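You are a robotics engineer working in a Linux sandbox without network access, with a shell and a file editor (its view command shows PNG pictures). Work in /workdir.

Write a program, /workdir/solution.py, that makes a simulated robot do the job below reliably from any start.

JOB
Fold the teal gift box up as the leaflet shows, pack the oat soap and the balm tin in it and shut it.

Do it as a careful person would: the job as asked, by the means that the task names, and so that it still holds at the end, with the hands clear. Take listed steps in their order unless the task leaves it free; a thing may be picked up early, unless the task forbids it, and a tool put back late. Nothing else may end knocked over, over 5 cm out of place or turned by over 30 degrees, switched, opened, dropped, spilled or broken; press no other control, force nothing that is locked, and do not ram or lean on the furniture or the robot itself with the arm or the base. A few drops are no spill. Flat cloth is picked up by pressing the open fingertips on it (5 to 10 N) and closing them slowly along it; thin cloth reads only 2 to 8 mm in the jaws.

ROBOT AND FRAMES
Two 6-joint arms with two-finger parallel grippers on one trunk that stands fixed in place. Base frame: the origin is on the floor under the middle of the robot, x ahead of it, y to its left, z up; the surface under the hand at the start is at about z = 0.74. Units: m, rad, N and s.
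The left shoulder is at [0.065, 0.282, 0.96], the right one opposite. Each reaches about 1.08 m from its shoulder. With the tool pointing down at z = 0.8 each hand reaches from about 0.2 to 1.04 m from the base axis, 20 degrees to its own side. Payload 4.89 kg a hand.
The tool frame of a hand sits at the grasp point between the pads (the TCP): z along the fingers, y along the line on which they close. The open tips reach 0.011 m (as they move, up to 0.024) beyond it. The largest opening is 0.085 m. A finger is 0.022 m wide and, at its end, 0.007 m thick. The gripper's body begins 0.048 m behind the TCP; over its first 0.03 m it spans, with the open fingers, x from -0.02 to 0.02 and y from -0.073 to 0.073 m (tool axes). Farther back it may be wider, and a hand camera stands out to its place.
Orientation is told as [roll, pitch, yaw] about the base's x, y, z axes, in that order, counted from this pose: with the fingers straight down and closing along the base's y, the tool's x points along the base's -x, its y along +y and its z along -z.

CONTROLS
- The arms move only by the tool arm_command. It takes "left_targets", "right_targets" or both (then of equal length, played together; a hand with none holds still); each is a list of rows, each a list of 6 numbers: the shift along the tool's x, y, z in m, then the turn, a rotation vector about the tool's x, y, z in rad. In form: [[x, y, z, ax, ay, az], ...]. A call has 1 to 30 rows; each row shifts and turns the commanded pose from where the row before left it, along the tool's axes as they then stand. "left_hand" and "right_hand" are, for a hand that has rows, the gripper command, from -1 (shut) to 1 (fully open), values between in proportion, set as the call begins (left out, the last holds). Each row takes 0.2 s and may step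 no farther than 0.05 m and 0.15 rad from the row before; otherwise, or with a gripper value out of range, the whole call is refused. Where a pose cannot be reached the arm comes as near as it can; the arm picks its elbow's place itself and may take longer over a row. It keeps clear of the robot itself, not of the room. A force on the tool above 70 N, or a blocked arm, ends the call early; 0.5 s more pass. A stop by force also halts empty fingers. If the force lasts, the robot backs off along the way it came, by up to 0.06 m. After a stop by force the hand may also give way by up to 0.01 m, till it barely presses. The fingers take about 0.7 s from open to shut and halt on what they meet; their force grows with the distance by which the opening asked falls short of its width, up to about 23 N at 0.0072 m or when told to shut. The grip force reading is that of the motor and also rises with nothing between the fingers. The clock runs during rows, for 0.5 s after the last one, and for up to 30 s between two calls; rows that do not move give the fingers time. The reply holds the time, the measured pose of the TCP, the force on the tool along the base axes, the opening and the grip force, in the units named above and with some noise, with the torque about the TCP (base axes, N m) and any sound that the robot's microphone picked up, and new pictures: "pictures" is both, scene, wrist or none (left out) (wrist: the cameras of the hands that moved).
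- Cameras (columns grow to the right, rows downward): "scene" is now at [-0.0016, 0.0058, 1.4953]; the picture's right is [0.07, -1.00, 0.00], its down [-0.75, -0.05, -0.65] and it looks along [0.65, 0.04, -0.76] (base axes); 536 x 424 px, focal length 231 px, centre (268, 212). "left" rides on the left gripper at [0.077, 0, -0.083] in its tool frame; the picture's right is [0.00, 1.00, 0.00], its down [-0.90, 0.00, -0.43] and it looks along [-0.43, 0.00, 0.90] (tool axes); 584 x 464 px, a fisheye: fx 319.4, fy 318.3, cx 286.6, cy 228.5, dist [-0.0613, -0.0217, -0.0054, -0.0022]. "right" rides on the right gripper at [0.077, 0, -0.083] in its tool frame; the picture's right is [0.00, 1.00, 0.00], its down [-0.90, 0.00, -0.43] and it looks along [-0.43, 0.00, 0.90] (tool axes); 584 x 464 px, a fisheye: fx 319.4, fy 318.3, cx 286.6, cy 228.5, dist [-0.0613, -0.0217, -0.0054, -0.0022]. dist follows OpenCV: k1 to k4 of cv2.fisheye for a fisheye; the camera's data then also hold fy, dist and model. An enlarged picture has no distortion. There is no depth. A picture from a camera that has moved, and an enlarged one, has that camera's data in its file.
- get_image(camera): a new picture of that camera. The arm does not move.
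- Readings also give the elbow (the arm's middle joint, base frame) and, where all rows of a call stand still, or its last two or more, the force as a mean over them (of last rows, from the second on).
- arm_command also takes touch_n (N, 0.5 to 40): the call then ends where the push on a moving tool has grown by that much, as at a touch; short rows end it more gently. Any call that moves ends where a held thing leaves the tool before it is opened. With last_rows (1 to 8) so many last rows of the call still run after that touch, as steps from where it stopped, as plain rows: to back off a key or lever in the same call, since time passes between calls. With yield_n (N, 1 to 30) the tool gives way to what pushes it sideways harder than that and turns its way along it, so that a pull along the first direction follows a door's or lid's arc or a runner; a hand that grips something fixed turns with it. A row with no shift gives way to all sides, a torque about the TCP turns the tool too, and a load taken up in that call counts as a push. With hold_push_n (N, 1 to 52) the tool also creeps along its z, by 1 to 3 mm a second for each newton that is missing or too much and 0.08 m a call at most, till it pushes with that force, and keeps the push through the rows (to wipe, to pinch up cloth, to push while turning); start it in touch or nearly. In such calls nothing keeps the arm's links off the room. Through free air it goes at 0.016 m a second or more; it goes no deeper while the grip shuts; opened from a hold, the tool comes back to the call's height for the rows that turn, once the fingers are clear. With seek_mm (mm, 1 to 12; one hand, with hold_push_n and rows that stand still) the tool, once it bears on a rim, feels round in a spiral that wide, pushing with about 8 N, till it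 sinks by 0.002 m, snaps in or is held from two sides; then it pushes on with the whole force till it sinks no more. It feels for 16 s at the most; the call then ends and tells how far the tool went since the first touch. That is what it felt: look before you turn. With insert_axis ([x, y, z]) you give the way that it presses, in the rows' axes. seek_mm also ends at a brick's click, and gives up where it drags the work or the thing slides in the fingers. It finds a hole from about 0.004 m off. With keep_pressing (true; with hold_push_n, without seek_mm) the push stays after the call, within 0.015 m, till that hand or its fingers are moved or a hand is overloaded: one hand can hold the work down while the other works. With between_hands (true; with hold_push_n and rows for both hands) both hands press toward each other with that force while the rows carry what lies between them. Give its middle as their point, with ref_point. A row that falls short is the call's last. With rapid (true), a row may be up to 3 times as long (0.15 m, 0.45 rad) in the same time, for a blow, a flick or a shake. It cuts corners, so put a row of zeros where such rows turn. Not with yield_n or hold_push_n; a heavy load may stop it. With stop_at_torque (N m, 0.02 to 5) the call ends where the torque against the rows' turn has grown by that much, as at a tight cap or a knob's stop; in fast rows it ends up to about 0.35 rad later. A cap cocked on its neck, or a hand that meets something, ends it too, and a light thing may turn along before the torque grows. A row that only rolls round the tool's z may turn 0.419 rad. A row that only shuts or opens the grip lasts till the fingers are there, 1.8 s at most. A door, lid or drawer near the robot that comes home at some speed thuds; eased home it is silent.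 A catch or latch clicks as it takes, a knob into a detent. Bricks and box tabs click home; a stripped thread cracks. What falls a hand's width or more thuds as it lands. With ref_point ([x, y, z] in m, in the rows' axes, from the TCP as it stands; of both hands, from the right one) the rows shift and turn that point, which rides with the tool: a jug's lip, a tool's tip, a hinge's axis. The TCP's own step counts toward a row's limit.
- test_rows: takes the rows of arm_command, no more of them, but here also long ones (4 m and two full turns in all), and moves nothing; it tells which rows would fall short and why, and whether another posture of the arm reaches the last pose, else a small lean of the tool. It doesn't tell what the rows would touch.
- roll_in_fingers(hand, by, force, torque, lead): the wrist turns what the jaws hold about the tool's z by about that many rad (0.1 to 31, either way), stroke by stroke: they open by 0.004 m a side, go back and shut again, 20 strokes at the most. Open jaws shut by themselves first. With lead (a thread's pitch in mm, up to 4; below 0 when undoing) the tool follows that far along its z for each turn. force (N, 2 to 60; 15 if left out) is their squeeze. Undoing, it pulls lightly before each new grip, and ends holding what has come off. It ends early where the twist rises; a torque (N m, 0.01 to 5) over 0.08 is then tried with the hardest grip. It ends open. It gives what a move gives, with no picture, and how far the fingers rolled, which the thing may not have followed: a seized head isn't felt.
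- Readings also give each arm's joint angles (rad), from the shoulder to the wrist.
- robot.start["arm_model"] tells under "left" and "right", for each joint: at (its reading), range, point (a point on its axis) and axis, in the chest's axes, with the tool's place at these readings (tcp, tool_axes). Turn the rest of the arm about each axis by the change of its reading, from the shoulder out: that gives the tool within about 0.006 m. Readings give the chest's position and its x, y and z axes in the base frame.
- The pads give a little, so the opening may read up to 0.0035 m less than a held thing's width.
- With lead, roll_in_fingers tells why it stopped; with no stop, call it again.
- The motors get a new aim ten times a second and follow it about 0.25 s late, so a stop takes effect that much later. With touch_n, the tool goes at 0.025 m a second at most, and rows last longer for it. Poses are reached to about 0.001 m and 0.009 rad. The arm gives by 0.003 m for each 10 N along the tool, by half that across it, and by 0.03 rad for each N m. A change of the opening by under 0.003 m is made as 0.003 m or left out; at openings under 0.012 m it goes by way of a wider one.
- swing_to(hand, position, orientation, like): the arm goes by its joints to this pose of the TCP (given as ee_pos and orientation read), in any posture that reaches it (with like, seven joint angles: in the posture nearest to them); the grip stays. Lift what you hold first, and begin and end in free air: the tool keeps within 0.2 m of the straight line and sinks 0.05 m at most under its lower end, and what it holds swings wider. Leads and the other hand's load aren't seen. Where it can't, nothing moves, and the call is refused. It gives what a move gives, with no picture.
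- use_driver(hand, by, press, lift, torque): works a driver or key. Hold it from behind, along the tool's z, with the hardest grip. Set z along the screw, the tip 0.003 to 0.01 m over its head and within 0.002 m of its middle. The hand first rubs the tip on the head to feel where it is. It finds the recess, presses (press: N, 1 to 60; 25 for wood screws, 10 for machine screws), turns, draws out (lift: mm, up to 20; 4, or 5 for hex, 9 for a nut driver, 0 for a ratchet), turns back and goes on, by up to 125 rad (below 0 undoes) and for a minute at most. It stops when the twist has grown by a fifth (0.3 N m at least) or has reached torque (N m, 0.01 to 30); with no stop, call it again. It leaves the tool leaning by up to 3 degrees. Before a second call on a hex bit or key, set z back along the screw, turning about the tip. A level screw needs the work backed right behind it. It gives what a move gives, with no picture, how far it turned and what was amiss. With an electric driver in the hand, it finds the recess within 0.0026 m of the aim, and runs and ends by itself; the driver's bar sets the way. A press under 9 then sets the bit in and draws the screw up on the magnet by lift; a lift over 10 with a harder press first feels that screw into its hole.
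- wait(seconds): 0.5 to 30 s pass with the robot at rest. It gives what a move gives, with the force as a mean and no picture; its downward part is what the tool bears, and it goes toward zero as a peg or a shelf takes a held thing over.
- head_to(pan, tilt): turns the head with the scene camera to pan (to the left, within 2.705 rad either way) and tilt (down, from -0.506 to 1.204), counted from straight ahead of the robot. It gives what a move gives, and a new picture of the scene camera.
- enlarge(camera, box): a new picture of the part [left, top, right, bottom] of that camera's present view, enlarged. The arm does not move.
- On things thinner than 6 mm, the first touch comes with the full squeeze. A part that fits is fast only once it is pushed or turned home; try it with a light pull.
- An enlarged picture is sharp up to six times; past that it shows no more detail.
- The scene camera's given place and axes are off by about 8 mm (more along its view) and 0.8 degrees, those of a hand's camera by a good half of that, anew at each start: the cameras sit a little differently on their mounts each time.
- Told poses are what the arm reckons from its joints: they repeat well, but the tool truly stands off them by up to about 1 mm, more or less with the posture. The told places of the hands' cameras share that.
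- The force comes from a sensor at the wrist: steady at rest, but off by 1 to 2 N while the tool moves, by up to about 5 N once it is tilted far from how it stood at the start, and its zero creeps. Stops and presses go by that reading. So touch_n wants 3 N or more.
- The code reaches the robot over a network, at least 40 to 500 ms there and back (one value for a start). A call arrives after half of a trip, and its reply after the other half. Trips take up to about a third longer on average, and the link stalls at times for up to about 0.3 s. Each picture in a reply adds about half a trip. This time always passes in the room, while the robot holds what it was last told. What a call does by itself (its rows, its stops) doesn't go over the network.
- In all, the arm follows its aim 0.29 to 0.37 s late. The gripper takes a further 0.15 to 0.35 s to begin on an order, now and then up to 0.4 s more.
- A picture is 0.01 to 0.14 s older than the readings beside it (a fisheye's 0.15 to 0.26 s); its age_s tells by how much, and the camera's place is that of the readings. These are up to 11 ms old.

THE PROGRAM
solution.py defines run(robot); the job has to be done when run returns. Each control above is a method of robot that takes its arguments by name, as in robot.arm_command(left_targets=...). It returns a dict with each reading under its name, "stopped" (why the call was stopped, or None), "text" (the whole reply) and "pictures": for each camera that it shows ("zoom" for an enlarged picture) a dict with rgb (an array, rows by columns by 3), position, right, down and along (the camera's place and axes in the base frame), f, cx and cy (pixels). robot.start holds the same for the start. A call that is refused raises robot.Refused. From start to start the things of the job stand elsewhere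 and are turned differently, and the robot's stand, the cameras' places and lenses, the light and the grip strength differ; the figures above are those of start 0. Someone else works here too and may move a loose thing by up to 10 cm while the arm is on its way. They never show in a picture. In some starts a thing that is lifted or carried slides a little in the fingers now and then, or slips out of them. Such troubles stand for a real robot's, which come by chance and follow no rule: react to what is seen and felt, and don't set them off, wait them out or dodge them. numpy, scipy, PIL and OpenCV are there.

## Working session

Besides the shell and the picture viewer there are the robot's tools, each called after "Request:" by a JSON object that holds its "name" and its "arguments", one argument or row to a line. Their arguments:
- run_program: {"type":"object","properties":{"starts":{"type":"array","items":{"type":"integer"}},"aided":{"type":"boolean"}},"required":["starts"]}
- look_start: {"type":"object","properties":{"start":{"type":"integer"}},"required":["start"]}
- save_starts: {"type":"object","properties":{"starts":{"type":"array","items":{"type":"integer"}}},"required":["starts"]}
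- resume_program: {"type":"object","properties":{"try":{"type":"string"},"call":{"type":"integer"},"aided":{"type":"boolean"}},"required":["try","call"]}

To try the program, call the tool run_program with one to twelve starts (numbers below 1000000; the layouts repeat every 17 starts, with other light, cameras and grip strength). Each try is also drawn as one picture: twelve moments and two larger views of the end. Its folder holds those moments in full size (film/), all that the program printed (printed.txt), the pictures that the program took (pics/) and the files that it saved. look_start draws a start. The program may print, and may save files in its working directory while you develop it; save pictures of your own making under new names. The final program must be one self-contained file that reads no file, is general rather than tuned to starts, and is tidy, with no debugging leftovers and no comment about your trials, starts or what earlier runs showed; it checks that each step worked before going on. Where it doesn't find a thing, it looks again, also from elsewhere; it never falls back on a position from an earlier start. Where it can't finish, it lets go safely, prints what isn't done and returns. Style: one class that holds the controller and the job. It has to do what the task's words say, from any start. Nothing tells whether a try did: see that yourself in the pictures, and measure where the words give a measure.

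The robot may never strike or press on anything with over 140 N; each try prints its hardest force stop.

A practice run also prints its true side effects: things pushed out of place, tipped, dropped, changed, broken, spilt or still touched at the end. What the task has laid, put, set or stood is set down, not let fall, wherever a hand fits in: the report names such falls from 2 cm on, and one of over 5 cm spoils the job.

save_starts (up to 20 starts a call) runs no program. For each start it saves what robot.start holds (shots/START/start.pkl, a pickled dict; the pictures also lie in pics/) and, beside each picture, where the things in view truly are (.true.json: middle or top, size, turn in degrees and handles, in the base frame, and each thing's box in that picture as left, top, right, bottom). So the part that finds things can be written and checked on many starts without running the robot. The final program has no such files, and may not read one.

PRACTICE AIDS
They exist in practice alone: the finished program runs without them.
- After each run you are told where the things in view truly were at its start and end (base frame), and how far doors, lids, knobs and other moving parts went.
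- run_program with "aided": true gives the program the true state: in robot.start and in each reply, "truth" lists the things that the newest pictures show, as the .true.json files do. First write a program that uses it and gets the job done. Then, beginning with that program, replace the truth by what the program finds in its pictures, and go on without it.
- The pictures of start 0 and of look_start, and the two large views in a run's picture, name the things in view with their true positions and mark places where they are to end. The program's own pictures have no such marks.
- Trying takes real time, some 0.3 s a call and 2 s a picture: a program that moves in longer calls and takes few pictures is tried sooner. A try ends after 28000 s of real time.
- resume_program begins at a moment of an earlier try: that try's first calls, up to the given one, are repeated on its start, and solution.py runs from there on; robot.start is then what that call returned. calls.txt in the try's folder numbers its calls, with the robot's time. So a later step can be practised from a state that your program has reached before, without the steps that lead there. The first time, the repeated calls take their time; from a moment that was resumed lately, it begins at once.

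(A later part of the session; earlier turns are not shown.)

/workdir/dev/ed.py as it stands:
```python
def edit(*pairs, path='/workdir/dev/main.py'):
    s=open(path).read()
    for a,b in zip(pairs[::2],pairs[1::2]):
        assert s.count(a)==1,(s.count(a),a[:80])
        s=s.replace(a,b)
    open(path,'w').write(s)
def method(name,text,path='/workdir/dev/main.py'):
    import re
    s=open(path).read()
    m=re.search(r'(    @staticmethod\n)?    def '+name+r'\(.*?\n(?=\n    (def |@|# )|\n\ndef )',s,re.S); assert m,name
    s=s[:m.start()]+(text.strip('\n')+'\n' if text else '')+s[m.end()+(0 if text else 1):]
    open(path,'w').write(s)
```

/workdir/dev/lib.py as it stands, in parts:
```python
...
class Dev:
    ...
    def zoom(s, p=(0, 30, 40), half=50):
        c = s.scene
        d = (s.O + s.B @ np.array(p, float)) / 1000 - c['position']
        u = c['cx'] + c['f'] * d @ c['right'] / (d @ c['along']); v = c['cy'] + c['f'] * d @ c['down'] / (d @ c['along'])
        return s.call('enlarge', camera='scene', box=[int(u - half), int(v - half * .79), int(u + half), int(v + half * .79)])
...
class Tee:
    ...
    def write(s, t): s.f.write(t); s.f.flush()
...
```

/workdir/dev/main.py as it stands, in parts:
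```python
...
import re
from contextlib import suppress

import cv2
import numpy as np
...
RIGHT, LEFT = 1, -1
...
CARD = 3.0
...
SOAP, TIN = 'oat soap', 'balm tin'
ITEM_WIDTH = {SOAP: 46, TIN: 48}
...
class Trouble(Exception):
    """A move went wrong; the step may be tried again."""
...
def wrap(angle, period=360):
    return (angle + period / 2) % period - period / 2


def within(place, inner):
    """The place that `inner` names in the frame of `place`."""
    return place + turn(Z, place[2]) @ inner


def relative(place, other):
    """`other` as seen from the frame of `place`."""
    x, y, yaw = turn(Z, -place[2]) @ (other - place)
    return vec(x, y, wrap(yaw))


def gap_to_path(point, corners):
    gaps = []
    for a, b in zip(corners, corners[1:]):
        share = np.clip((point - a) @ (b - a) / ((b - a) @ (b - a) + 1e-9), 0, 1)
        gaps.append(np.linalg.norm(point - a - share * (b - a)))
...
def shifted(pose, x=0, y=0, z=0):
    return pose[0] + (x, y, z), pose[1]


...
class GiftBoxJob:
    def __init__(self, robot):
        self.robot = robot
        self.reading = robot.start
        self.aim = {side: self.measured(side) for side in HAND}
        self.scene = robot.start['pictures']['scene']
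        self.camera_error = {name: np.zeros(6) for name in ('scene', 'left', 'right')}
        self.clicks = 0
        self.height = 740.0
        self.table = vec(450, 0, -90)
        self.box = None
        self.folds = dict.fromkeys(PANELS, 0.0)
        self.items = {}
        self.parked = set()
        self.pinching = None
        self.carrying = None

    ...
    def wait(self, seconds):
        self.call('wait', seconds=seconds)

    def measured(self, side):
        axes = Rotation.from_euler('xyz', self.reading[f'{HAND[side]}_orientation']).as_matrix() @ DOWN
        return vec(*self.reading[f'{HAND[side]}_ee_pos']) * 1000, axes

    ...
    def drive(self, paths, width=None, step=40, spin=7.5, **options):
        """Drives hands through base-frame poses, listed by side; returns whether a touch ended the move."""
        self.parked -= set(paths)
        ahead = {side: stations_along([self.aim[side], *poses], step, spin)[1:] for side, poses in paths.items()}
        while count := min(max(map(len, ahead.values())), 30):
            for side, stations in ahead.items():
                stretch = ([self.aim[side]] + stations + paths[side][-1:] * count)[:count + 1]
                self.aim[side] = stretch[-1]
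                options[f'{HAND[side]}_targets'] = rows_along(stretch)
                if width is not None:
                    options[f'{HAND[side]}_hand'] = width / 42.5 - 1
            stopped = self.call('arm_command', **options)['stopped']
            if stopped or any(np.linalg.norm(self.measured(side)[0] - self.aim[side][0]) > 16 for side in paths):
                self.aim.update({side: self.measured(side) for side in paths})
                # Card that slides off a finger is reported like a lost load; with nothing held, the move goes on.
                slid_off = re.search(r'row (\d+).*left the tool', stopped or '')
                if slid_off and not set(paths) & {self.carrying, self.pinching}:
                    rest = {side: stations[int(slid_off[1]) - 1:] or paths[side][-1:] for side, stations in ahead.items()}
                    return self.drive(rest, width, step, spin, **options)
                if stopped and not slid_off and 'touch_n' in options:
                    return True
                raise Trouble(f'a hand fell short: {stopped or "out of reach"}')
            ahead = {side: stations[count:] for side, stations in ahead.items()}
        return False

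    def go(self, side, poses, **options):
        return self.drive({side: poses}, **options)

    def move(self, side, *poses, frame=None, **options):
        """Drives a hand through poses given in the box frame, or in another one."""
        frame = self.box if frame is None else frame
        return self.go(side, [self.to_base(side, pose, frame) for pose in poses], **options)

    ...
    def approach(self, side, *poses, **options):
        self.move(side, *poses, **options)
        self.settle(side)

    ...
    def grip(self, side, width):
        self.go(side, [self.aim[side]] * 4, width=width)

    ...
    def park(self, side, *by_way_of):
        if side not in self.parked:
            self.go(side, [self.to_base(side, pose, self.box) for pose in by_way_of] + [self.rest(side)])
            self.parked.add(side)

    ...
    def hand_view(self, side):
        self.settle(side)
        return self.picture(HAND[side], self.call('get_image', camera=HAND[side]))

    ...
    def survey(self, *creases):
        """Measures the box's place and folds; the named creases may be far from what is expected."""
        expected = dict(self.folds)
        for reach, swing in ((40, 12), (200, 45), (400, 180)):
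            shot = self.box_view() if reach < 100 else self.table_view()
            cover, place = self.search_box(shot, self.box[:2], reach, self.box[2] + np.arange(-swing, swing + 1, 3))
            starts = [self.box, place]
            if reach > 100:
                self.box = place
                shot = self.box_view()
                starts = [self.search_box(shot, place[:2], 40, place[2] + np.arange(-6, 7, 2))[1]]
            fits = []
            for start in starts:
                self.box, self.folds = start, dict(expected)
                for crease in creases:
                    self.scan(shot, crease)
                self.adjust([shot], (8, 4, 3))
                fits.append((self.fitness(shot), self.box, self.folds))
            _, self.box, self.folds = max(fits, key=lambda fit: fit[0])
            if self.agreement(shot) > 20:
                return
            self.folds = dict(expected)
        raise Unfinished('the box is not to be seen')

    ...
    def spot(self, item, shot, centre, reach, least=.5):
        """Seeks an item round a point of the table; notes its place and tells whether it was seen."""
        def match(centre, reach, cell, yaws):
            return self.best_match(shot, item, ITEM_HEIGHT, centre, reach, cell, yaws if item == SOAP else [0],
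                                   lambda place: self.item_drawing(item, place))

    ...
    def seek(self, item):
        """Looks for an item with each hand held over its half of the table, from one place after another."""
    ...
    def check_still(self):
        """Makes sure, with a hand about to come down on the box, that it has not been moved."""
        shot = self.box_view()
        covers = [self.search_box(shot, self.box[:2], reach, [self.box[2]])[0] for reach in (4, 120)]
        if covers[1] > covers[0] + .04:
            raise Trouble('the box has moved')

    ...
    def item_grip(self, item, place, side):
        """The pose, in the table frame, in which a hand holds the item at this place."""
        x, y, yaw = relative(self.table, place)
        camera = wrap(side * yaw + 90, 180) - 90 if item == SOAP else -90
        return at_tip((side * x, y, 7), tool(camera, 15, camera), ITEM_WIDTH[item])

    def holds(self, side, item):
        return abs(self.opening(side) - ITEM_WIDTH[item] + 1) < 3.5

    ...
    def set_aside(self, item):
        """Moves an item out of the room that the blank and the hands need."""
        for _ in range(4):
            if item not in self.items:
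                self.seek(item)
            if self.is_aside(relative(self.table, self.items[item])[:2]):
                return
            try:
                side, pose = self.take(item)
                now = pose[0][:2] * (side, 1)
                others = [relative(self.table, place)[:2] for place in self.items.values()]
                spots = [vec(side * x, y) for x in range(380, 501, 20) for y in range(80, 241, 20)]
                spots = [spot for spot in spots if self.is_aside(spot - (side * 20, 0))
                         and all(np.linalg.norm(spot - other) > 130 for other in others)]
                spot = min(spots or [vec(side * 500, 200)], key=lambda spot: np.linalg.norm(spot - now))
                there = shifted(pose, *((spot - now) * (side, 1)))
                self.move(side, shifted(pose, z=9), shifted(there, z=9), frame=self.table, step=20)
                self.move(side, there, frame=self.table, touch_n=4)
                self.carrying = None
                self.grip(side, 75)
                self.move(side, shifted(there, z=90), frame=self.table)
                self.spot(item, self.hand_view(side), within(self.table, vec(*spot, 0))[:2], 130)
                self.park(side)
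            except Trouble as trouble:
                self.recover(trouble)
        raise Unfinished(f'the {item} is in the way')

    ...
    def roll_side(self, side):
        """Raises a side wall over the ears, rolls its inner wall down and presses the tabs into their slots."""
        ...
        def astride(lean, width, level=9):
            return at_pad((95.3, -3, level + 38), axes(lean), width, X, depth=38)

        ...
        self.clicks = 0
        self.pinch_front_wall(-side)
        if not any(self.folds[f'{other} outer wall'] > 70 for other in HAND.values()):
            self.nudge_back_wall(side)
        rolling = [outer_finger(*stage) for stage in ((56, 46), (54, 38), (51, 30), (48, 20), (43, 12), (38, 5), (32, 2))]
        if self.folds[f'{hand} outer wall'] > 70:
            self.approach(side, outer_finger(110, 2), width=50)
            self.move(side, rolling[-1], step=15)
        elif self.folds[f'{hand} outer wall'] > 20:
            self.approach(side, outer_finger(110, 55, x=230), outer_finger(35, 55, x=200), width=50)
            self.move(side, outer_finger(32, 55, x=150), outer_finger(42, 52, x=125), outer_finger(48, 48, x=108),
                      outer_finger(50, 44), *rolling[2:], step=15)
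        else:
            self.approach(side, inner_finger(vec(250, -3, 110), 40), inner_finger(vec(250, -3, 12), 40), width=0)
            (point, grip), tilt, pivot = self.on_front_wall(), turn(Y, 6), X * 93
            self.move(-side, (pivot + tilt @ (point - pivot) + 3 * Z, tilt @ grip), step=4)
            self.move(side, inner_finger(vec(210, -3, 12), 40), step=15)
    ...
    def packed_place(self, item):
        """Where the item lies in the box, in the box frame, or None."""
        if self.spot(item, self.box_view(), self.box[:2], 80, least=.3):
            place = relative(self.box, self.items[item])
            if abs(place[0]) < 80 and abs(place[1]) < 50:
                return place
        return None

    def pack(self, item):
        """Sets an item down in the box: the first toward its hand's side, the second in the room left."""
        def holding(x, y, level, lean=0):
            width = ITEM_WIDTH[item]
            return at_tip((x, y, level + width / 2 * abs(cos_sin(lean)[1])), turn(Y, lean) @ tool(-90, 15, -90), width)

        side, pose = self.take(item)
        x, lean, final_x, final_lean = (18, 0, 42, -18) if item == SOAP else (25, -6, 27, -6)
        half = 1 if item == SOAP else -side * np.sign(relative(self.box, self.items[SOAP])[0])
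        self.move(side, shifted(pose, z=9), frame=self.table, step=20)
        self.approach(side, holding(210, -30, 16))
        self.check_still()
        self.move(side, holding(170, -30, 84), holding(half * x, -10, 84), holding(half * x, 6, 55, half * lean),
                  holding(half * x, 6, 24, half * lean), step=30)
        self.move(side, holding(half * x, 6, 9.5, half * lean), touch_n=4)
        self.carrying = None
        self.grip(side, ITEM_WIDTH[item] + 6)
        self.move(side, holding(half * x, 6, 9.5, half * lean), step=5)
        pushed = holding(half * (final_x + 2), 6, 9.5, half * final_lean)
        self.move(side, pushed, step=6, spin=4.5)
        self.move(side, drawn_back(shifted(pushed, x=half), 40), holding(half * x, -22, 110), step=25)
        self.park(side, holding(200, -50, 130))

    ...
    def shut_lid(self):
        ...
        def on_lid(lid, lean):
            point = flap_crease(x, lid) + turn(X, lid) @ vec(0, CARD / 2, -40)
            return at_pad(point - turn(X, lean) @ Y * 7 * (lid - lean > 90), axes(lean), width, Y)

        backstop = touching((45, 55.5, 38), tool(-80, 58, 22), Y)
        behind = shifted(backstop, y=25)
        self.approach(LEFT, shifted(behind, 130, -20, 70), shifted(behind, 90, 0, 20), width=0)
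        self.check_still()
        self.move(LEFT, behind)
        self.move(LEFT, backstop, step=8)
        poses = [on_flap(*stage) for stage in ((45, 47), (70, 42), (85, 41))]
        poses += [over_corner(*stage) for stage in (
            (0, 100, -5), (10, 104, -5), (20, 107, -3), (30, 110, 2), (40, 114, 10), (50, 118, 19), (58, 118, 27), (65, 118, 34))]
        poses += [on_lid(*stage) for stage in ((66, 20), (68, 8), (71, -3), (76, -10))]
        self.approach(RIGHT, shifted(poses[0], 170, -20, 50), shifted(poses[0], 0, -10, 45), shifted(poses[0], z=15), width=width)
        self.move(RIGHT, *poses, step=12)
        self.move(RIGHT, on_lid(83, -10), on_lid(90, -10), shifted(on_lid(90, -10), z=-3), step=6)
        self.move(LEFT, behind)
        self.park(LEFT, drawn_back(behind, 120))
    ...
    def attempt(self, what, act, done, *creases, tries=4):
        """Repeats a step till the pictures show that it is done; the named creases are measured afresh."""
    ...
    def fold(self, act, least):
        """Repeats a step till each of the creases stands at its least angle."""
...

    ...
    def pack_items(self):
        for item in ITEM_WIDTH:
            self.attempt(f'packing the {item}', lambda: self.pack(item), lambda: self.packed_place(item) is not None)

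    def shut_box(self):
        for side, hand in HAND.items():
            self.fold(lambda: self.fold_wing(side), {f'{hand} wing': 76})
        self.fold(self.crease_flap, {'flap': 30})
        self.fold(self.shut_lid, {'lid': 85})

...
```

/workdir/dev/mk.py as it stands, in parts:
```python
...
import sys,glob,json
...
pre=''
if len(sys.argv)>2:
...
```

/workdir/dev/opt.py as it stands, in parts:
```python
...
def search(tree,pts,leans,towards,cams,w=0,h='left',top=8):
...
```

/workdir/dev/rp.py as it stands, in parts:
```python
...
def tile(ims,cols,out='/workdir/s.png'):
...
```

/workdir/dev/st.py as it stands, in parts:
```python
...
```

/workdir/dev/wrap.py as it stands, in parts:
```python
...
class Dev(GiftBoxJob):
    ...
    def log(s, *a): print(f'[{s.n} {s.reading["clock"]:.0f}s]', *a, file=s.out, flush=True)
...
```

```bash
cd /workdir/dev; python3 - <<'EOF'
import glob,re,numpy as np,collections
C=collections.defaultdict(list)
for run in sorted(glob.glob('/workdir/runs/04[789]*')+glob.glob('/workdir/runs/050*')):
    L=open(run+'/log.txt').read().split('\n')
    for i,l in enumerate(L):
        m=re.match(r'\[(\d+) \d+s\] (\w+):(\d+) [LR] \(.*?\) err \((.*?)\) F \((.*?)\) w([\d.-]+) ?(.*)',l)
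        if m and not m[7] and np.linalg.norm(eval(m[5]))<3.5 and np.linalg.norm(eval(m[4]))>3: C[m[2]].append(f"{run[-11:].replace('start','')}:{m[1]}@{m[3]}({m[4]})")
for k,v in C.items(): print(k,len(v),v[:5])
EOF
grep -E "^\[(28[5-9]|29[0-3]) " ../runs/050_start51/log.txt | cut -c1-120; grep -h -A4 "roll_side:97[37] " ../runs/049*/log.txt | grep -E "roll_side:(97[1]|973|97[5-9])" | awk '{print $3,$7,$10}' | awk '{split($2,a,","); k=$1; z=a[3]+0; if(!(k in lo)||z<lo[k])lo[k]=z; if(!(k in hi)||z>hi[k])hi[k]=z; w[k]=w[k]" "$3} END{for(k in lo) print k,lo[k],hi[k],substr(w[k],1,100)}' | sort
```

```text
roll_side 54 ['/047_1:242@988(0.0,1.2,6.7)', '/047_1:269@988(-0.6,-0.5,4.5)', '047_16:232@988(-0.3,0.3,7.7)', '047_16:260@988(-1.5,-0.4,5.4)', '/047_9:210@988(0.6,-1.2,5.8)']
free_front_wall 37 ['047_16:266@828(-0.2,1.1,5.7)', '047_16:267@830(-0.1,1.1,5.9)', '047_16:268@831(-1.3,-0.5,4.2)', '/047_9:244@828(-0.4,0.0,6.3)', '/047_9:245@830(-0.5,0.0,6.5)']
take 5 ['047_16:270@686(-1.2,-0.7,3.2)', '/047_9:248@686(-0.2,0.4,4.3)', '048_36:261@688(1.4,0.6,7.2)', '048_39:258@688(0.3,2.1,5.4)', '049_46:283@684(-2.8,-2.0,6.1)']
withdraw 4 ['050_51:261@342(0.3,-1.5,-27.2)', '050_56:291@339(-0.4,0.8,5.5)', '050_56:292@342(-0.8,0.1,6.3)', '050_56:293@343(-0.2,-0.1,6.0)']
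pack 1 ['050_51:357@1017(-0.2,-16.9,59.1)']
shut_lid 1 ['050_51:468@1090(-0.2,-0.1,3.5)']
pinch_front_wall 2 ['050_56:248@810(1.0,1.2,6.9)', '050_56:295@810(-0.3,0.1,5.7)']
[285 704s] roll_side:986 L (-90,-2,35) err (0.7,0.8,7.9) F (-1,-1,-0) w30.0 
[286 706s] roll_side:988 L (-90,-3,108) err (0.6,0.1,0.8) F (-1,-1,-0) w30.0 
[287 707s] roll_side:989 L (-89,-3,107) err (0.5,-0.2,1.0) F (-1,-1,-1) w0.0 
[289 711s] ! heard click, click
[289 711s] roll_side:990 L (-90,-3,90) err (-0.2,-0.2,4.3) F (-1,-3,10) w0.0 
[290 714s] roll_side:991 L (-308,-46,200) err (-0.1,-0.8,-0.5) F (-0,-1,-0) w0.0 
[291 715s] free_front_wall:826 R (51,-53,35) err (-0.2,1.1,5.9) F (-1,1,-1) w2.8 
[292 717s] free_front_wall:828 R (51,-53,35) err (-0.2,1.2,5.9) F (-1,1,0) w24.0 
[293 721s] free_front_wall:829 R (312,-64,205) err (-0.0,-1.6,5.2) F (-0,0,-0) w24.0 
roll_side:973 -1.1 8.5  w0.0 w0.0 w0.0 w0.0 w0.0 w0.0 w0.0 w0.0 w0.0 w0.0 w0.0 w0.0 w0.0 w0.0 w0.0 w0.0
roll_side:975 -0.8 0.5  w2.8 w2.8 w2.9 w2.9 w2.7 w2.7 w2.9 w2.9 w2.9 w2.9 w2.9 w2.9 w2.8 w2.8 w2.7 w2.7
roll_side:976 -0.8 0.3  w0.0 w0.0 w0.0 w0.0 w0.0 w0.0 w0.0 w0.0 w0.0 w0.0 w0.0 w0.0 w0.0 w0.0 w0.0 w0.0
roll_side:977 5.5 6.9  w2.8 w2.8 w2.9 w2.9 w2.7 w2.7 w2.9 w2.9 w3.2 w2.9 w2.9 w2.9 w2.8 w2.8 w2.7 w2.7
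roll_side:978 -0.9 0.7  w0.0 w0.0 w0.0 w0.0 w0.0 w0.0 w0.0 w0.0 w0.0 w0.0 w0.0 w0.0 w0.0 w0.0 w0.0 w0.0
roll_side:979 -0.8 0.9  w49.6 w49.9 w49.9 w49.9 w49.6 w49.6 w50.4 w50.0 w49.9 w49.6 w50.0 w50.3 w50.4 w50.4 w50.5 w49.8
```

```bash
cd /workdir/dev; python3 - <<'EOF'
from ed import *
edit("""        self.parked -= set(paths)
        ahead""","""        self.aim.update({side: self.measured(side) for side in self.parked})
        self.parked -= set(paths)
        ahead""")
EOF
python3 mk.py "j.FILM=('roll_side',); j.wait(.5); j.roll_side(RIGHT); j.survey('right outer wall','right wall top','right inner wall')" 050_start56 338; sed -n 336,339p ../runs/050_start56/calls.txt
```

```text
336 721.8 s arm_command
337 725.6 s arm_command
338 725.8 s enlarge
339 730.5 s arm_command
```

Request:
{"name": "resume_program", "arguments": {
  "try": "050_start56",
  "call": 338,
  "aided": true
}}

```text
start 56: the program ran to its end; ended at 778 s after 37 calls; force stops 0; side effects: none; picture: runs/051_start56/film.png
truly, at the start (base frame, m): teal gift box middle [0.708, 0.06, 0.741], turned -96.0 degrees; oat soap middle [0.799, 0.409, 0.749], turned -53.0 degrees; teal gift box inside top [0.712, 0.06, 0.743], turned -96.0 degrees; balm tin middle [0.663, -0.238, 0.749], turned -10.0 degrees; teal gift box right inner wall middle [0.688, -0.133, 0.741], turned to 0.0 degrees (shut 90.0, open 0.0); teal gift box right wall top middle [0.692, -0.099, 0.741], turned to 0.0 degrees (shut 90.0, open 0.0); teal gift box left front ear middle [0.636, 0.182, 0.741], turned to -0.0 degrees (shut 90.0, open 0.0); teal gift box right outer wall middle [0.695, -0.064, 0.741], turned to -0.0 degrees (shut 90.0, open 0.0); teal gift box left inner wall middle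 [0.728, 0.253, 0.741], turned to 0.0 degrees (shut 90.0, open 0.0); teal gift box right back ear middle [0.78, -0.062, 0.741], turned to 0.0 degrees (shut 90.0, open 0.0); teal gift box left wall top middle [0.724, 0.219, 0.741], turned to 0.0 degrees (shut 90.0, open 0.0); teal gift box right front ear middle [0.613, -0.045, 0.741], turned to -0.0 degrees (shut 90.0, open 0.0); teal gift box left outer wall middle [0.721, 0.184, 0.741], turned to -0.0 degrees (shut 90.0, open 0.0); teal gift box right lid wing middle [0.866, -0.062, 0.741], turned to 0.0 degrees (shut 90.0, open 0.0); teal gift box front wall middle [0.623, 0.069, 0.741], turned to 0.0 degrees (shut 90.0, open 0.0); teal gift box left back ear middle [0.803, 0.165, 0.741], turned to 0.0 degrees (shut 90.0, open 0.0)
truly, at the end (base frame, m): teal gift box middle [0.616, -0.001, 0.741], turned -91.0 degrees; oat soap middle [0.799, 0.409, 0.749], turned -53.0 degrees; teal gift box inside top [0.62, -0.001, 0.743], turned -91.0 degrees; balm tin middle [0.673, -0.38, 0.749], turned -10.0 degrees; teal gift box right wall top middle [0.615, -0.135, 0.793], turned to 39.7 degrees (shut 90.0, open 0.0); teal gift box right lid wing middle [0.668, -0.107, 0.857], turned to -0.5 degrees (shut 90.0, open 0.0); teal gift box right inner wall middle [0.615, -0.107, 0.809], turned to 66.0 degrees (shut 90.0, open 0.0); teal gift box left lid wing middle [0.67, 0.104, 0.857], turned to 1.3 degrees (shut 90.0, open 0.0); teal gift box right outer wall middle [0.615, -0.115, 0.765], turned to 49.1 degrees (shut 90.0, open 0.0); teal gift box left wall top middle [0.617, 0.089, 0.805], turned to 80.8 degrees (shut 90.0, open 0.0); teal gift box right front ear middle [0.584, -0.091, 0.772], turned to 88.6 degrees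 (shut 90.0, open 0.0); teal gift box left front ear middle [0.586, 0.09, 0.772], turned to 89.5 degrees (shut 90.0, open 0.0); teal gift box left outer wall middle [0.617, 0.093, 0.773], turned to 89.6 degrees (shut 90.0, open 0.0); teal gift box right back ear middle [0.645, -0.092, 0.771], turned to 86.9 degrees (shut 90.0, open 0.0); teal gift box left inner wall middle [0.617, 0.086, 0.775], turned to 98.5 degrees (shut 90.0, open 0.0); teal gift box left back ear middle [0.647, 0.089, 0.771], turned to 89.5 degrees (shut 90.0, open 0.0)
truly, parts that move: teal gift box right inner wall turns from 90 (shut) to 0 (open) degrees: 0 at the start, 0 to 113.7 on the way, 66 at the end; teal gift box right wall top turns from 90 (shut) to 0 (open) degrees: 0 at the start, -0.1 to 99.5 on the way, 39.7 at the end; teal gift box left front ear turns from 90 (shut) to 0 (open) degrees: -0 at the start, -19.2 to 145.8 on the way, 89.5 at the end; teal gift box right outer wall turns from 90 (shut) to 0 (open) degrees: -0 at the start, -0.4 to 90.4 on the way, 49.1 at the end; teal gift box left inner wall turns from 90 (shut) to 0 (open) degrees: 0 at the start, 0 to 112.3 on the way, 98.5 at the end; teal gift box right back ear turns from 90 (shut) to 0 (open) degrees: 0 at the start, -23 to 144.8 on the way, 86.9 at the end; teal gift box left wall top turns from 90 (shut) to 0 (open) degrees: 0 at the start, -0.1 to 98 on the way, 80.8 at the end; teal gift box right front ear turns from 90 (shut) to 0 (open) degrees: -0 at the start, -19.2 to 149.1 on the way, 88.6 at the end
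```

```bash
cd /workdir/dev; cat ../runs/051_start56/log.txt | sed -E 's/ L(OW|WT|IW|FE|BE|LW)=[-0-9/]+//g; s/ err \([^)]*\)//' | grep -v "pinch_front\|free_front" | cut -c1-140; python3 - <<'EOF'
import glob,cv2,numpy as np
from rp import tile
F=sorted(glob.glob('/workdir/runs/051_start56/pics/*zoom.png'))[1:]
tile([cv2.imread(f)[90:400,200:536] for f in F[1:9]],4)
EOF
```

```text
[346 742s] roll_side:970 R (202,-3,67) F (1,0,-1) w49.9 
[347 742s]    film (1.9,0.1,0.3) t0 FW=88 BW=91 RFE=89 RBE=87 ROW=49 RWT=40 RIW=64
[349 748s] roll_side:971 R (72,-2,55) F (3,0,2) w50.4 
[350 748s]    film (1.9,0.1,0.0) t0 FW=88 BW=91 RFE=90 RBE=90 ROW=90 RWT=52 RIW=76
[352 751s] roll_side:983 R (78,-1,34) F (5,-2,9) w41.6 
[353 751s]    film (0.9,0.1,0.3) t0 FW=88 BW=91 RFE=90 RBE=90 ROW=90 RWT=64 RIW=91
[353 751s] roll_side:983 R (78,-1,34) F (5,-2,9) w41.6 
[354 751s]    film (0.9,0.1,0.3) t0 FW=88 BW=91 RFE=90 RBE=90 ROW=90 RWT=64 RIW=91
[356 755s] roll_side:984 R (83,-2,33) F (4,0,7) w29.1 
[357 755s]    film (-0.1,0.1,0.7) t0 FW=88 BW=91 RFE=90 RBE=90 ROW=90 RWT=68 RIW=99
[357 755s] roll_side:984 R (83,-2,33) F (4,0,7) w29.1 
[358 755s]    film (-0.1,0.1,0.7) t0 FW=88 BW=91 RFE=90 RBE=90 ROW=90 RWT=68 RIW=99
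[359 758s] roll_side:985 R (91,-3,33) F (4,-4,12) w9.1 
[360 758s]    film (0.9,0.1,0.4) t0 FW=88 RFE=90 RBE=90 ROW=90 RWT=66 RIW=114
[361 761s] roll_side:987 R (90,-3,33) F (-0,-1,0) w29.9 
[362 761s]    film (0.9,0.1,0.0) t0 FW=88 RFE=89 RBE=90 ROW=89 RWT=66 RIW=102
[363 762s] roll_side:989 R (90,-3,107) F (0,0,-0) w29.9 
[364 762s]    film (0.9,0.1,0.0) t0 FW=88 RFE=89 RBE=87 ROW=52 RWT=40 RIW=66
[365 764s] roll_side:990 R (90,-3,106) F (0,-0,-0) w0.0 
[366 764s]    film (0.9,0.1,0.0) t0 FW=88 RFE=89 RBE=87 ROW=52 RWT=40 RIW=66
[368 767s] roll_side:991 R (89,-3,90) F (1,-1,9) w0.0 
[369 767s]    film (0.9,0.1,0.4) t0 FW=88 RFE=89 RBE=87 ROW=49 RWT=46 RIW=74
[370 770s] roll_side:992 R (308,-53,200) F (-1,0,-1) w0.0 
[371 770s]    film (0.9,0.1,-0.3) t0 FW=88 BW=91 RFE=89 RBE=87 RIW=66
[375 778s] SURVEY (-0.2,87.3,-0.1) (-1.4,1.6,0.5) FW=90 BW=90 RFE=89/89 RBE=94/87 ROW=50/49 RWT=37/40 RIW=66/66 agree 245 cpu 1.5
```

View /workdir/s.png

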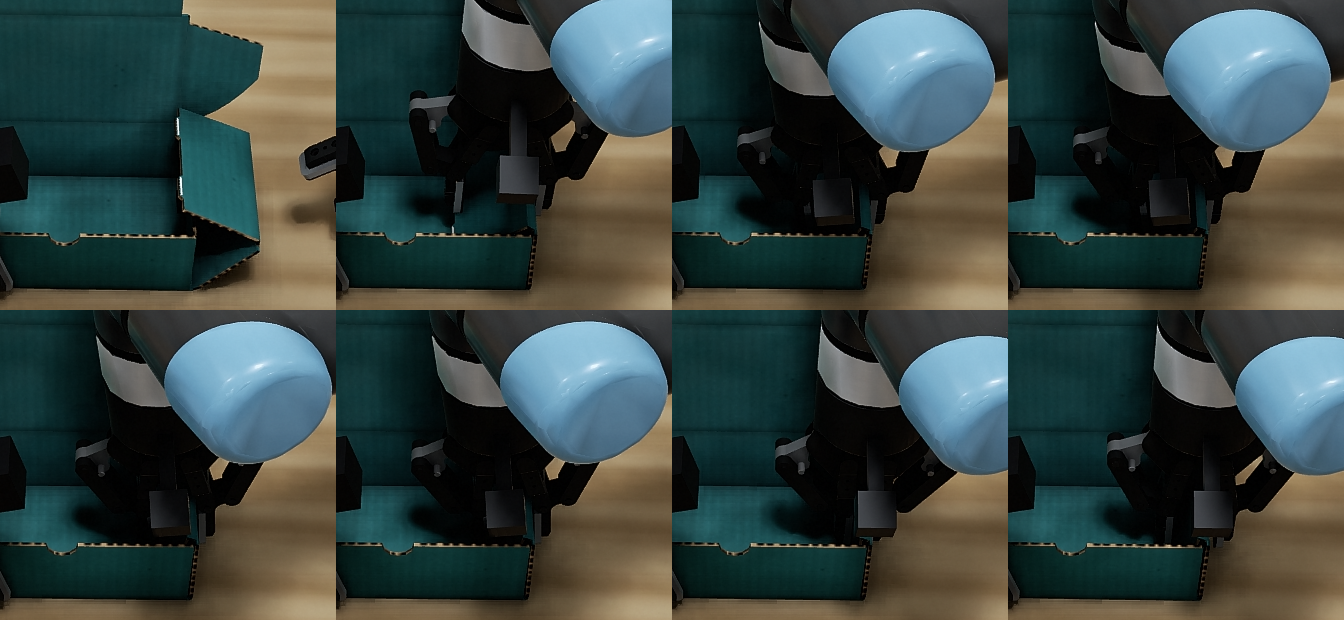

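```bash
cd /workdir/dev; cat > vx.py <<'EOF'
"""vx.py: build solution with roll_side variants (list of (old,new)), tried in turn"""
import sys,re,subprocess
def build(variants,run,call,body):
    src=open('main.py').read(); m=re.search(r'    def roll_side\(.*?\n(?=\n    #)',src,re.S)[0]; out=''
    for i,v in enumerate(variants):
        t=m
        for a,b in zip(v[::2],v[1::2]): assert a in t,a; t=t.replace(a,b)
        out+=f'class V{i}:\n'+t+'\n'
    subprocess.run(['python3','mk.py',body,run,str(call)]); s=open('../solution.py').read(); open('../solution.py','w').write(s+'\n'+out+f'VS=[{",".join(f"V{i}" for i in range(len(variants)))}]\n')
EOF
python3 - <<'EOF'
from vx import build
old="""astride(-8, 24), astride(-8, 15), astride(-8, 15), astride(-4, 12), astride(0, 10),
                  astride(0, 10, 5), astride(0, 10, 3), width=0)"""
build([
 (old,"astride(-8, 24), astride(-8, 15), astride(-8, 15), astride(-4, 12), astride(0, 10), astride(0, 10, 5), astride(0, 10, 1), astride(0,10,-2), width=0)"),
 (old,"astride(-8, 24,12), astride(-8, 15,15), astride(-8, 15,17), astride(-4, 12,17), astride(0, 10,17), astride(0, 10,17),astride(0, 10, 12), astride(0, 10, 7), astride(0,10,2), astride(0,10,-1), width=0)"),
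 (old,"astride(-8, 24), astride(-4, 15), astride(0, 12), astride(3, 10), astride(3, 10), astride(0, 10, 5), astride(-4, 10, 3),astride(-8, 10, 2), width=0)"),
 ],'050_start56',338,"""j.FILM=('roll_side',); j.wait(.5)
for V in VS:
    j.log('VARIANT'); V.roll_side(j,RIGHT); j.survey('right outer wall','right wall top','right inner wall')
    if j.clicks: break""")
EOF
```

```text
(no output)
```

Request:
{"name": "resume_program", "arguments": {
  "try": "050_start56",
  "call": 338,
  "aided": true
}}

```text
start 56: the program ran to its end; ended at 877 s after 101 calls; force stops 0; side effects: none; picture: runs/052_start56/film.png
truly, at the start (base frame, m): teal gift box middle [0.708, 0.06, 0.741], turned -96.0 degrees; oat soap middle [0.799, 0.409, 0.749], turned -53.0 degrees; teal gift box inside top [0.712, 0.06, 0.743], turned -96.0 degrees; balm tin middle [0.663, -0.238, 0.749], turned -10.0 degrees; teal gift box right inner wall middle [0.688, -0.133, 0.741], turned to 0.0 degrees (shut 90.0, open 0.0); teal gift box right wall top middle [0.692, -0.099, 0.741], turned to 0.0 degrees (shut 90.0, open 0.0); teal gift box left front ear middle [0.636, 0.182, 0.741], turned to -0.0 degrees (shut 90.0, open 0.0); teal gift box right outer wall middle [0.695, -0.064, 0.741], turned to -0.0 degrees (shut 90.0, open 0.0); teal gift box left inner wall middle [0.728, 0.253, 0.741], turned to 0.0 degrees (shut 90.0, open 0.0); teal gift box right back ear middle [0.78, -0.062, 0.741], turned to 0.0 degrees (shut 90.0, open 0.0); teal gift box left wall top middle [0.724, 0.219, 0.741], turned to 0.0 degrees (shut 90.0, open 0.0); teal gift box right front ear middle [0.613, -0.045, 0.741], turned to -0.0 degrees (shut 90.0, open 0.0); teal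 gift box left outer wall middle [0.721, 0.184, 0.741], turned to -0.0 degrees (shut 90.0, open 0.0); teal gift box right lid wing middle [0.866, -0.062, 0.741], turned to 0.0 degrees (shut 90.0, open 0.0); teal gift box front wall middle [0.623, 0.069, 0.741], turned to 0.0 degrees (shut 90.0, open 0.0); teal gift box left back ear middle [0.803, 0.165, 0.741], turned to 0.0 degrees (shut 90.0, open 0.0)
truly, at the end (base frame, m): teal gift box middle [0.608, 0.002, 0.741], turned -90.0 degrees; oat soap middle [0.799, 0.409, 0.749], turned -53.0 degrees; teal gift box inside top [0.612, 0.002, 0.743], turned -90.0 degrees; balm tin middle [0.673, -0.38, 0.749], turned -10.0 degrees; teal gift box left lid wing middle [0.66, 0.107, 0.857], turned to 1.3 degrees (shut 90.0, open 0.0); teal gift box right lid wing middle [0.662, -0.103, 0.857], turned to -0.5 degrees (shut 90.0, open 0.0); teal gift box left wall top middle [0.608, 0.092, 0.805], turned to 80.7 degrees (shut 90.0, open 0.0); teal gift box right wall top middle [0.608, -0.088, 0.805], turned to 80.8 degrees (shut 90.0, open 0.0); teal gift box left outer wall middle [0.608, 0.095, 0.773], turned to 89.6 degrees (shut 90.0, open 0.0); teal gift box right front ear middle [0.578, -0.088, 0.772], turned to 89.5 degrees (shut 90.0, open 0.0); teal gift box right outer wall middle [0.608, -0.092, 0.773], turned to 89.6 degrees (shut 90.0, open 0.0); teal gift box left inner wall middle [0.608, 0.088, 0.775], turned to 98.5 degrees (shut 90.0, open 0.0); teal gift box right inner wall middle [0.608, -0.084, 0.775], turned to 98.5 degrees (shut 90.0, open 0.0); teal gift box right back ear middle [0.638, -0.088, 0.771], turned to 89.5 degrees (shut 90.0, open 0.0); teal gift box tuck flap middle [0.661, 0.002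, 0.937], turned to -0.0 degrees (shut 90.0, open 0.0); teal gift box lid middle [0.661, 0.002, 0.857], turned to -0.5 degrees (shut 90.0, open 0.0)
truly, parts that move: teal gift box right inner wall turns from 90 (shut) to 0 (open) degrees: 0 at the start, 0 to 118.2 on the way, 98.5 at the end; teal gift box right wall top turns from 90 (shut) to 0 (open) degrees: 0 at the start, 0 to 80.8 on the way, 80.8 at the end; teal gift box left front ear turns from 90 (shut) to 0 (open) degrees: -0 at the start, -0 to -0 on the way, -0 at the end; teal gift box right outer wall turns from 90 (shut) to 0 (open) degrees: -0 at the start, -0 to 90.4 on the way, 89.6 at the end; teal gift box left inner wall turns from 90 (shut) to 0 (open) degrees: 0 at the start, 0 to 98.5 on the way, 98.5 at the end; teal gift box right back ear turns from 90 (shut) to 0 (open) degrees: 0 at the start, 0 to 90 on the way, 89.5 at the end; teal gift box left wall top turns from 90 (shut) to 0 (open) degrees: 0 at the start, 0 to 80.7 on the way, 80.7 at the end; teal gift box right front ear turns from 90 (shut) to 0 (open) degrees: -0 at the start, -0 to 90.1 on the way, 89.5 at the end
```

```bash
cd /workdir/dev; cat > rl.sh <<'EOF'
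#!/bin/bash
cat ../runs/$1*/log.txt | grep -v "pinch_front\|free_front" | sed -E 's/ L(OW|WT|IW|FE|BE|LW)=[-0-9/]+//g; s/ (FW|BW|RFE|RBE)=[-0-9/]+//g; s/^\[[0-9]+ [0-9]+s\] +//; s/film \([^)]*\)//; s/roll_side:[0-9]+ //' | uniq | awk '/^ t/{print prev $0; prev=""; next} /^R|^L/{prev=$0; next} {print}' | uniq | cut -c1-120
EOF
chmod +x rl.sh; ./rl.sh 052 | grep -vE "^R \((20|30|9[01],-[0-9],10[5-7]\).*w0)"
```

```text
VARIANT
R (71,-3,55) err (0.1,0.0,1.0) F (2,-1,2) w49.9  t0 ROW=90 RWT=53 RIW=76
R (77,-2,33) err (0.5,0.5,3.4) F (5,-1,7) w41.6  t0 ROW=90 RWT=64 RIW=91
R (82,-2,33) err (-0.7,0.8,2.3) F (4,-1,7) w30.7  t0 ROW=90 RWT=64 RIW=102
R (90,-2,33) err (-0.1,0.6,11.1) F (4,-7,27) w9.1  t0 ROW=90 RWT=65 RIW=115
R (90,-3,33) err (0.1,0.5,11.1) F (-1,-1,-0) w29.9  t0 ROW=89 RWT=65 RIW=103
R (90,-3,102) err (-0.8,0.0,0.0) F (-0,-0,-0) w29.9  t0 ROW=54 RWT=40 RIW=68
R (89,-3,106) err (-0.6,0.2,0.2) F (0,-0,-1) w0.0  t0 ROW=47 RWT=40 RIW=67
R (90,-3,90) err (0.0,0.5,3.7) F (1,-1,10) w0.0  t0 ROW=47 RWT=46 RIW=76
R (310,-52,199) err (0.5,-0.4,-0.6) F (-0,-0,-0) w0.0  t0 ROW=47 RWT=40 RIW=67
SURVEY (0.5,88.6,-0.0) (-1.7,1.9,0.3) ROW=47/47 RWT=37/40 RIW=68/67 agree 244 cpu 1.7
VARIANT
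R (71,-3,55) err (-0.0,-0.4,0.9) F (1,-0,0) w50.4  t0 ROW=90 RWT=50 RIW=78
R (78,-2,32) err (0.8,0.5,3.0) F (4,0,6) w42.9  t0 ROW=90 RWT=61 RIW=92
R (84,-3,32) err (1.0,-0.1,1.3) F (4,-1,6) w30.7  t0 ROW=90 RWT=65 RIW=102
R (91,-3,36) err (0.4,0.1,12.5) F (4,-9,28) w9.1  t0 ROW=90 RWT=62 RIW=118
R (90,-2,36) err (0.1,0.6,12.9) F (-0,0,0) w29.9  t0 ROW=89 RWT=62 RIW=106
R (91,-3,104) err (0.4,-0.2,0.2) F (0,0,-1) w29.9  t1 ROW=52 RWT=40 RIW=70
R (90,-2,90) err (-0.4,0.7,3.6) F (0,1,6) w0.0  t0 ROW=50 RWT=44 RIW=76
R (310,-46,200) err (0.0,-0.8,0.4) F (0,0,-0) w0.0  t0 ROW=50 RWT=40 RIW=70
SURVEY (-1.5,77.4,0.5) (-1.7,1.7,0.5) ROW=52/50 RWT=21/40 RIW=86/70 agree 252 cpu 1.7
VARIANT
R (71,-4,55) err (0.1,-0.6,1.3) F (2,-1,0) w50.4  t0 ROW=90 RWT=49 RIW=80
R (78,-3,33) err (1.1,0.0,3.4) F (4,-2,7) w42.9  t0 ROW=90 RWT=60 RIW=94
R (83,-3,33) err (0.5,0.4,2.8) F (2,-2,6) w30.4  t0 ROW=90 RWT=60 RIW=106
R (89,-3,33) err (-2.8,0.3,7.6) F (-2,-3,14) w11.7  t0 ROW=90 RWT=75 RIW=105
R (91,-3,28) err (-1.2,0.3,1.8) F (1,0,4) w30.4  t0 ROW=90 RWT=75 RIW=104
R (93,-3,106) err (0.7,-0.3,0.6) F (0,-0,-0) w30.4  t0 ROW=90 RWT=75 RIW=104
! heard click, click
R (89,-3,90) err (-1.2,-0.1,4.4) F (0,-3,11) w0.0  t0 ROW=90 RWT=81 RIW=98
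R (311,-51,200) err (-0.0,-0.8,0.2) F (1,-0,-0) w0.0  t1 ROW=90 RWT=81 RIW=98
SURVEY (-3.0,79.3,0.7) (-1.2,1.6,0.7) ROW=89/90 RWT=88/81 RIW=99/98 agree 264 cpu 1.6
```

```bash
cd /workdir/dev; grep -hE "shut_lid:(1092|1096|1094)" ../runs/049*/log.txt ../runs/050_start51/log.txt | grep " R " | cut -c1-100; grep -hE "^\[(36[3-9]|37[0-9]) " ../runs/050_start51/log.txt | cut -c1-110 | tail -9
```

```text
[402 943s] shut_lid:1092 R (-25,-34,90) err (-0.2,1.0,0.9) F (1,0,3) w44.0 
[384 920s] shut_lid:1092 R (-25,-34,91) err (-0.1,0.9,1.4) F (-0,0,5) w43.9 
[390 782s] shut_lid:1092 R (-25,-35,90) err (0.2,-0.0,0.3) F (-1,1,2) w44.0 
[378 831s] shut_lid:1092 R (-25,-35,90) err (-0.2,0.2,0.9) F (-0,-0,4) w43.9 
[378 896s] shut_lid:1092 R (-25,-35,90) err (0.2,0.2,0.8) F (0,-1,3) w43.9 
[415 871s] shut_lid:1092 R (-24,-35,91) err (0.5,0.2,1.4) F (0,1,3) w44.1 
[386 935s] shut_lid:1092 R (-24,-34,90) err (0.7,0.9,0.1) F (1,1,3) w44.0 
[376 821s] shut_lid:1092 R (-24,-35,90) err (0.9,0.1,0.6) F (-0,-0,5) w44.1 
[455 1118s] shut_lid:1092 R (-26,-33,96) err (-0.6,2.2,6.1) F (-0,4,12) w46.4 
[471 1162s] shut_lid:1092 R (-25,-33,96) err (-0.1,2.4,6.5) F (-1,3,14) w45.2 
[487 1207s] shut_lid:1092 R (-26,-33,96) err (-1.1,2.5,6.4) F (-1,4,15) w45.6 
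[369 886s] take:691 R (380,37,28) err (0.6,0.5,0.6) F (0,0,-1) w47.2 
[370 887s] pack:1014 R (379,36,37) err (-0.2,-0.1,0.1) F (1,1,-2) w47.2 
[371 889s] pack:1015 R (210,-36,37) err (0.4,-0.6,0.3) F (1,0,-1) w47.2 
[374 895s] pack:1017 R (22,1,52) err (-1.0,0.3,4.7) F (2,1,9) w47.2 
[375 896s] pack:1019 R (22,1,51) err (-1.1,0.1,18.3) F (1,0,-1) w47.2 stopped in row 1 (right hand): the force
[376 898s] pack:1021 R (23,0,51) err (1.1,-0.1,0.6) F (1,0,-1) w54.0 
[377 900s] pack:1022 R (23,1,37) err (-0.1,0.2,4.3) F (-0,1,5) w56.8 
[378 901s] pack:1024 R (26,0,35) err (-0.7,-0.1,2.6) F (-1,0,4) w56.8 
[379 903s] pack:1025 R (26,-28,132) err (0.6,-0.2,1.0) F (0,1,-1) w54.0 
```

```bash
cd /workdir/dev; python3 - <<'EOF'
from ed import *
edit("""astride(-8, 24), astride(-8, 15), astride(-8, 15), astride(-4, 12), astride(0, 10),
                  astride(0, 10, 5), astride(0, 10, 3), width=0)""",
"""astride(-8, 24), astride(-4, 15), astride(0, 12), astride(3, 10), astride(3, 10),
                  astride(0, 10, 5), astride(-4, 10, 3), astride(-8, 10, 2), width=0)""",
"""        elif self.folds[f'{hand} outer wall'] > 20:""","""        elif self.folds[f'{hand} inner wall'] > 20:""",
"""            for start in starts:
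                self.box, self.folds = start, dict(expected)
""","""            for start, guess in product(starts, (90.0, 0.0, 45.0)[:max(len(creases), 1)]):
                self.box, self.folds = start, {**expected, **dict.fromkeys(creases, guess)}
""",
"from contextlib import suppress\n","from contextlib import suppress\nfrom itertools import product\n",
"        self.clicks = 0\n        self.height","        self.clicks = 0\n        self.lid_home = False\n        self.height",
"""step=6)
        self.move(LEFT, behind)
        self.park(LEFT""","""step=6)
        self.lid_home = self.measured(RIGHT)[0][2] - self.aim[RIGHT][0][2] < 4
        self.move(LEFT, behind)
        self.park(LEFT""",
"        self.fold(self.shut_lid, {'lid': 85})","        self.attempt('shutting the lid', self.shut_lid, lambda: self.lid_home and self.folds['lid'] > 85, 'lid')",
"lambda: self.packed_place(item) is not None)","lambda: self.is_packed(item))",
)
method('take','''
    def take(self, item, in_box=False):
        """Grips an item, having looked at it from close by; returns the hand's side and its pose."""
        wide, floor = (ITEM_WIDTH[item] + 14, CARD) if in_box else (82, 0)
        for _ in range(6):
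            if item not in self.items:
                self.seek(item)
            expected = self.items.pop(item)
            side = RIGHT if relative(self.table, expected)[0] > 0 else LEFT
            self.park(-side)
            self.move(side, shifted(self.item_grip(item, expected, side), z=90), frame=self.table, width=82)
            if not self.spot(item, self.hand_view(side), expected[:2], 130):
                self.park(side)
            elif np.linalg.norm(self.items[item][:2] - expected[:2]) < 25:
                pose = shifted(self.item_grip(item, self.items.pop(item), side), z=floor)
                self.move(side, shifted(pose, z=80 if in_box else 40), frame=self.table, width=wide)
                if not self.move(side, pose, frame=self.table, touch_n=8):
                    self.grip(side, ITEM_WIDTH[item] - 8)
                    if self.holds(side, item):
                        self.carrying = side
                        return side, pose
                self.grip(side, wide)
                self.move(side, shifted(pose, z=90), frame=self.table)
                self.park(side)
        raise Trouble(f'the {item} could not be gripped')
''')
edit("""                return place
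        return None
""","""                return place
        return None

    def is_packed(self, item):
        \"\"\"Whether the item lies in the box, clear of where the flap, the wings and the next item go.\"\"\"
        place = self.packed_place(item)
        if place is None:
            return False
        x, y, yaw = place
        if item == SOAP:
            return 28 < abs(x) < 54 and y > -4 and abs(wrap(yaw - 90, 180)) < 25
        return abs(x) < 54 and y > -18
""",
"""        side, pose = self.take(item)
        x, lean, final_x""","""        in_box = self.packed_place(item) is not None
        side, pose = self.take(item, in_box)
        x, lean, final_x""",
"""        self.approach(side, holding(210, -30, 16))
        self.check_still()
        self.move(side, holding(170, -30, 84), holding(half * x, -10, 84), holding(half * x, 6, 55, half * lean),
                  holding(half * x, 6, 24, half * lean), step=30)
""","""        over_wall = [holding(170, -30, 84), holding(half * x, -10, 84), holding(half * x, 6, 55, half * lean)]
        if not in_box:
            self.approach(side, holding(210, -30, 16))
            self.check_still()
        self.move(side, *([] if in_box else over_wall), holding(half * x, 6, 24, half * lean), step=30)
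""")
EOF
grep -n "def packed_place" -A9 main.py; python3 st.py 049,050 2>&1 | cut -c1-250
```

```text
1001:    def packed_place(self, item):
1002-        """Where the item lies in the box, in the box frame, or None."""
1003-        if self.spot(item, self.box_view(), self.box[:2], 80, least=.3):
1004-            place = relative(self.box, self.items[item])
1005-            if abs(place[0]) < 80 and abs(place[1]) < 50:
1006-                return place
1007-        return None
1008-
1009-    def is_packed(self, item):
1010-        """Whether the item lies in the box, clear of where the flap, the wings and the next item go."""
0 57 mean [-0.   0.2 -0. ] sd [1.1 1.  0.4] max [3.3 2.5 1. ] fail []
1 33 mean [-0.3  0.1 -0.1] sd [0.9 0.8 0.4] max [2.1 1.5 1. ] fail []
2 41 mean [ 0.   0.4 -0.1] sd [0.8 0.9 0.4] max [1.9 2.  1. ] fail []
3 72 mean [ 0.3 -0.1 -0. ] sd [1.  0.7 0.4] max [2.5 1.5 1.1] fail []
4 12 mean [ 0.6  1.2 -0.1] sd [1.  1.  0.4] max [2.6 2.8 0.9] fail []
FW -1 -1 -1 -1 -1 -1 -1 -1 -1 -1 -1
BW 0 1 1 0 1 1 0 0 0 1 0
BE 1 -1 0 0 0 -1 0 -1 0 -1 0 -1 1 0 1 0 1 -1 0 -0 10 1 -0
FE -6 -6 -5 -7 0 -0 0 -0 -5 0 -6 0 -6 0 1 0 0 -1 -4 -9 7 0 -6
OW -2 -0 -1 -0 -1 -1 -1 -1 -0 -1 -1 -2 -1 -1 -1 -1 -1 -1 0 1 -1 0 -1 0 1 -0 1 -2 -1 0 1 1 2
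WT 15 12 20 11 15 20 15 15 13 10 5 26 16 11 12 12 14 12 -1 -1 13 -0 14 -1 -0 11 -0 35 11 3 47 -13 -14
IW -5 -4 -9 -5 -6 -10 -10 -6 -6 -9 -5 -24 -6 -7 -11 -4 -11 -5 -1 -1 -12 -0 -6 -1 -1 -12 -1 -26 -10 -3 -49 10 12
LW 4 -0 0 -0 0 -0 11 0 0 -0 0 0 4 -0 0 5 -0 -0
```

```bash
cd /workdir/dev; python3 - <<'EOF'
from ed import *
edit("""        elif self.folds[f'{hand} inner wall'] > 20:""","""        elif self.folds[f'{hand} wall top'] + self.folds[f'{hand} inner wall'] > 40:""")
EOF
python3 mk.py "j.SETS={480:([['raising(75',1,'abort'],['*over, *rolling',2,'abort'],['*poses, step=12',1,'abort'],['else over_wall',1,'drop2']],[]),
 530:([['astride(0, 44, 30)',2,'abort'],['else over_wall',2,'drop1'],['grip(RIGHT, 0)',1,'abort']],[]),
 580:([['raising(*stage)',1,'abort'],['else over_wall',2,'drop2']],[('soap',(20,-35,0)),('lid',(-15,35,6)),('left wing',(10,12,0))])}
j.run()"
```

```text
(no output)
```

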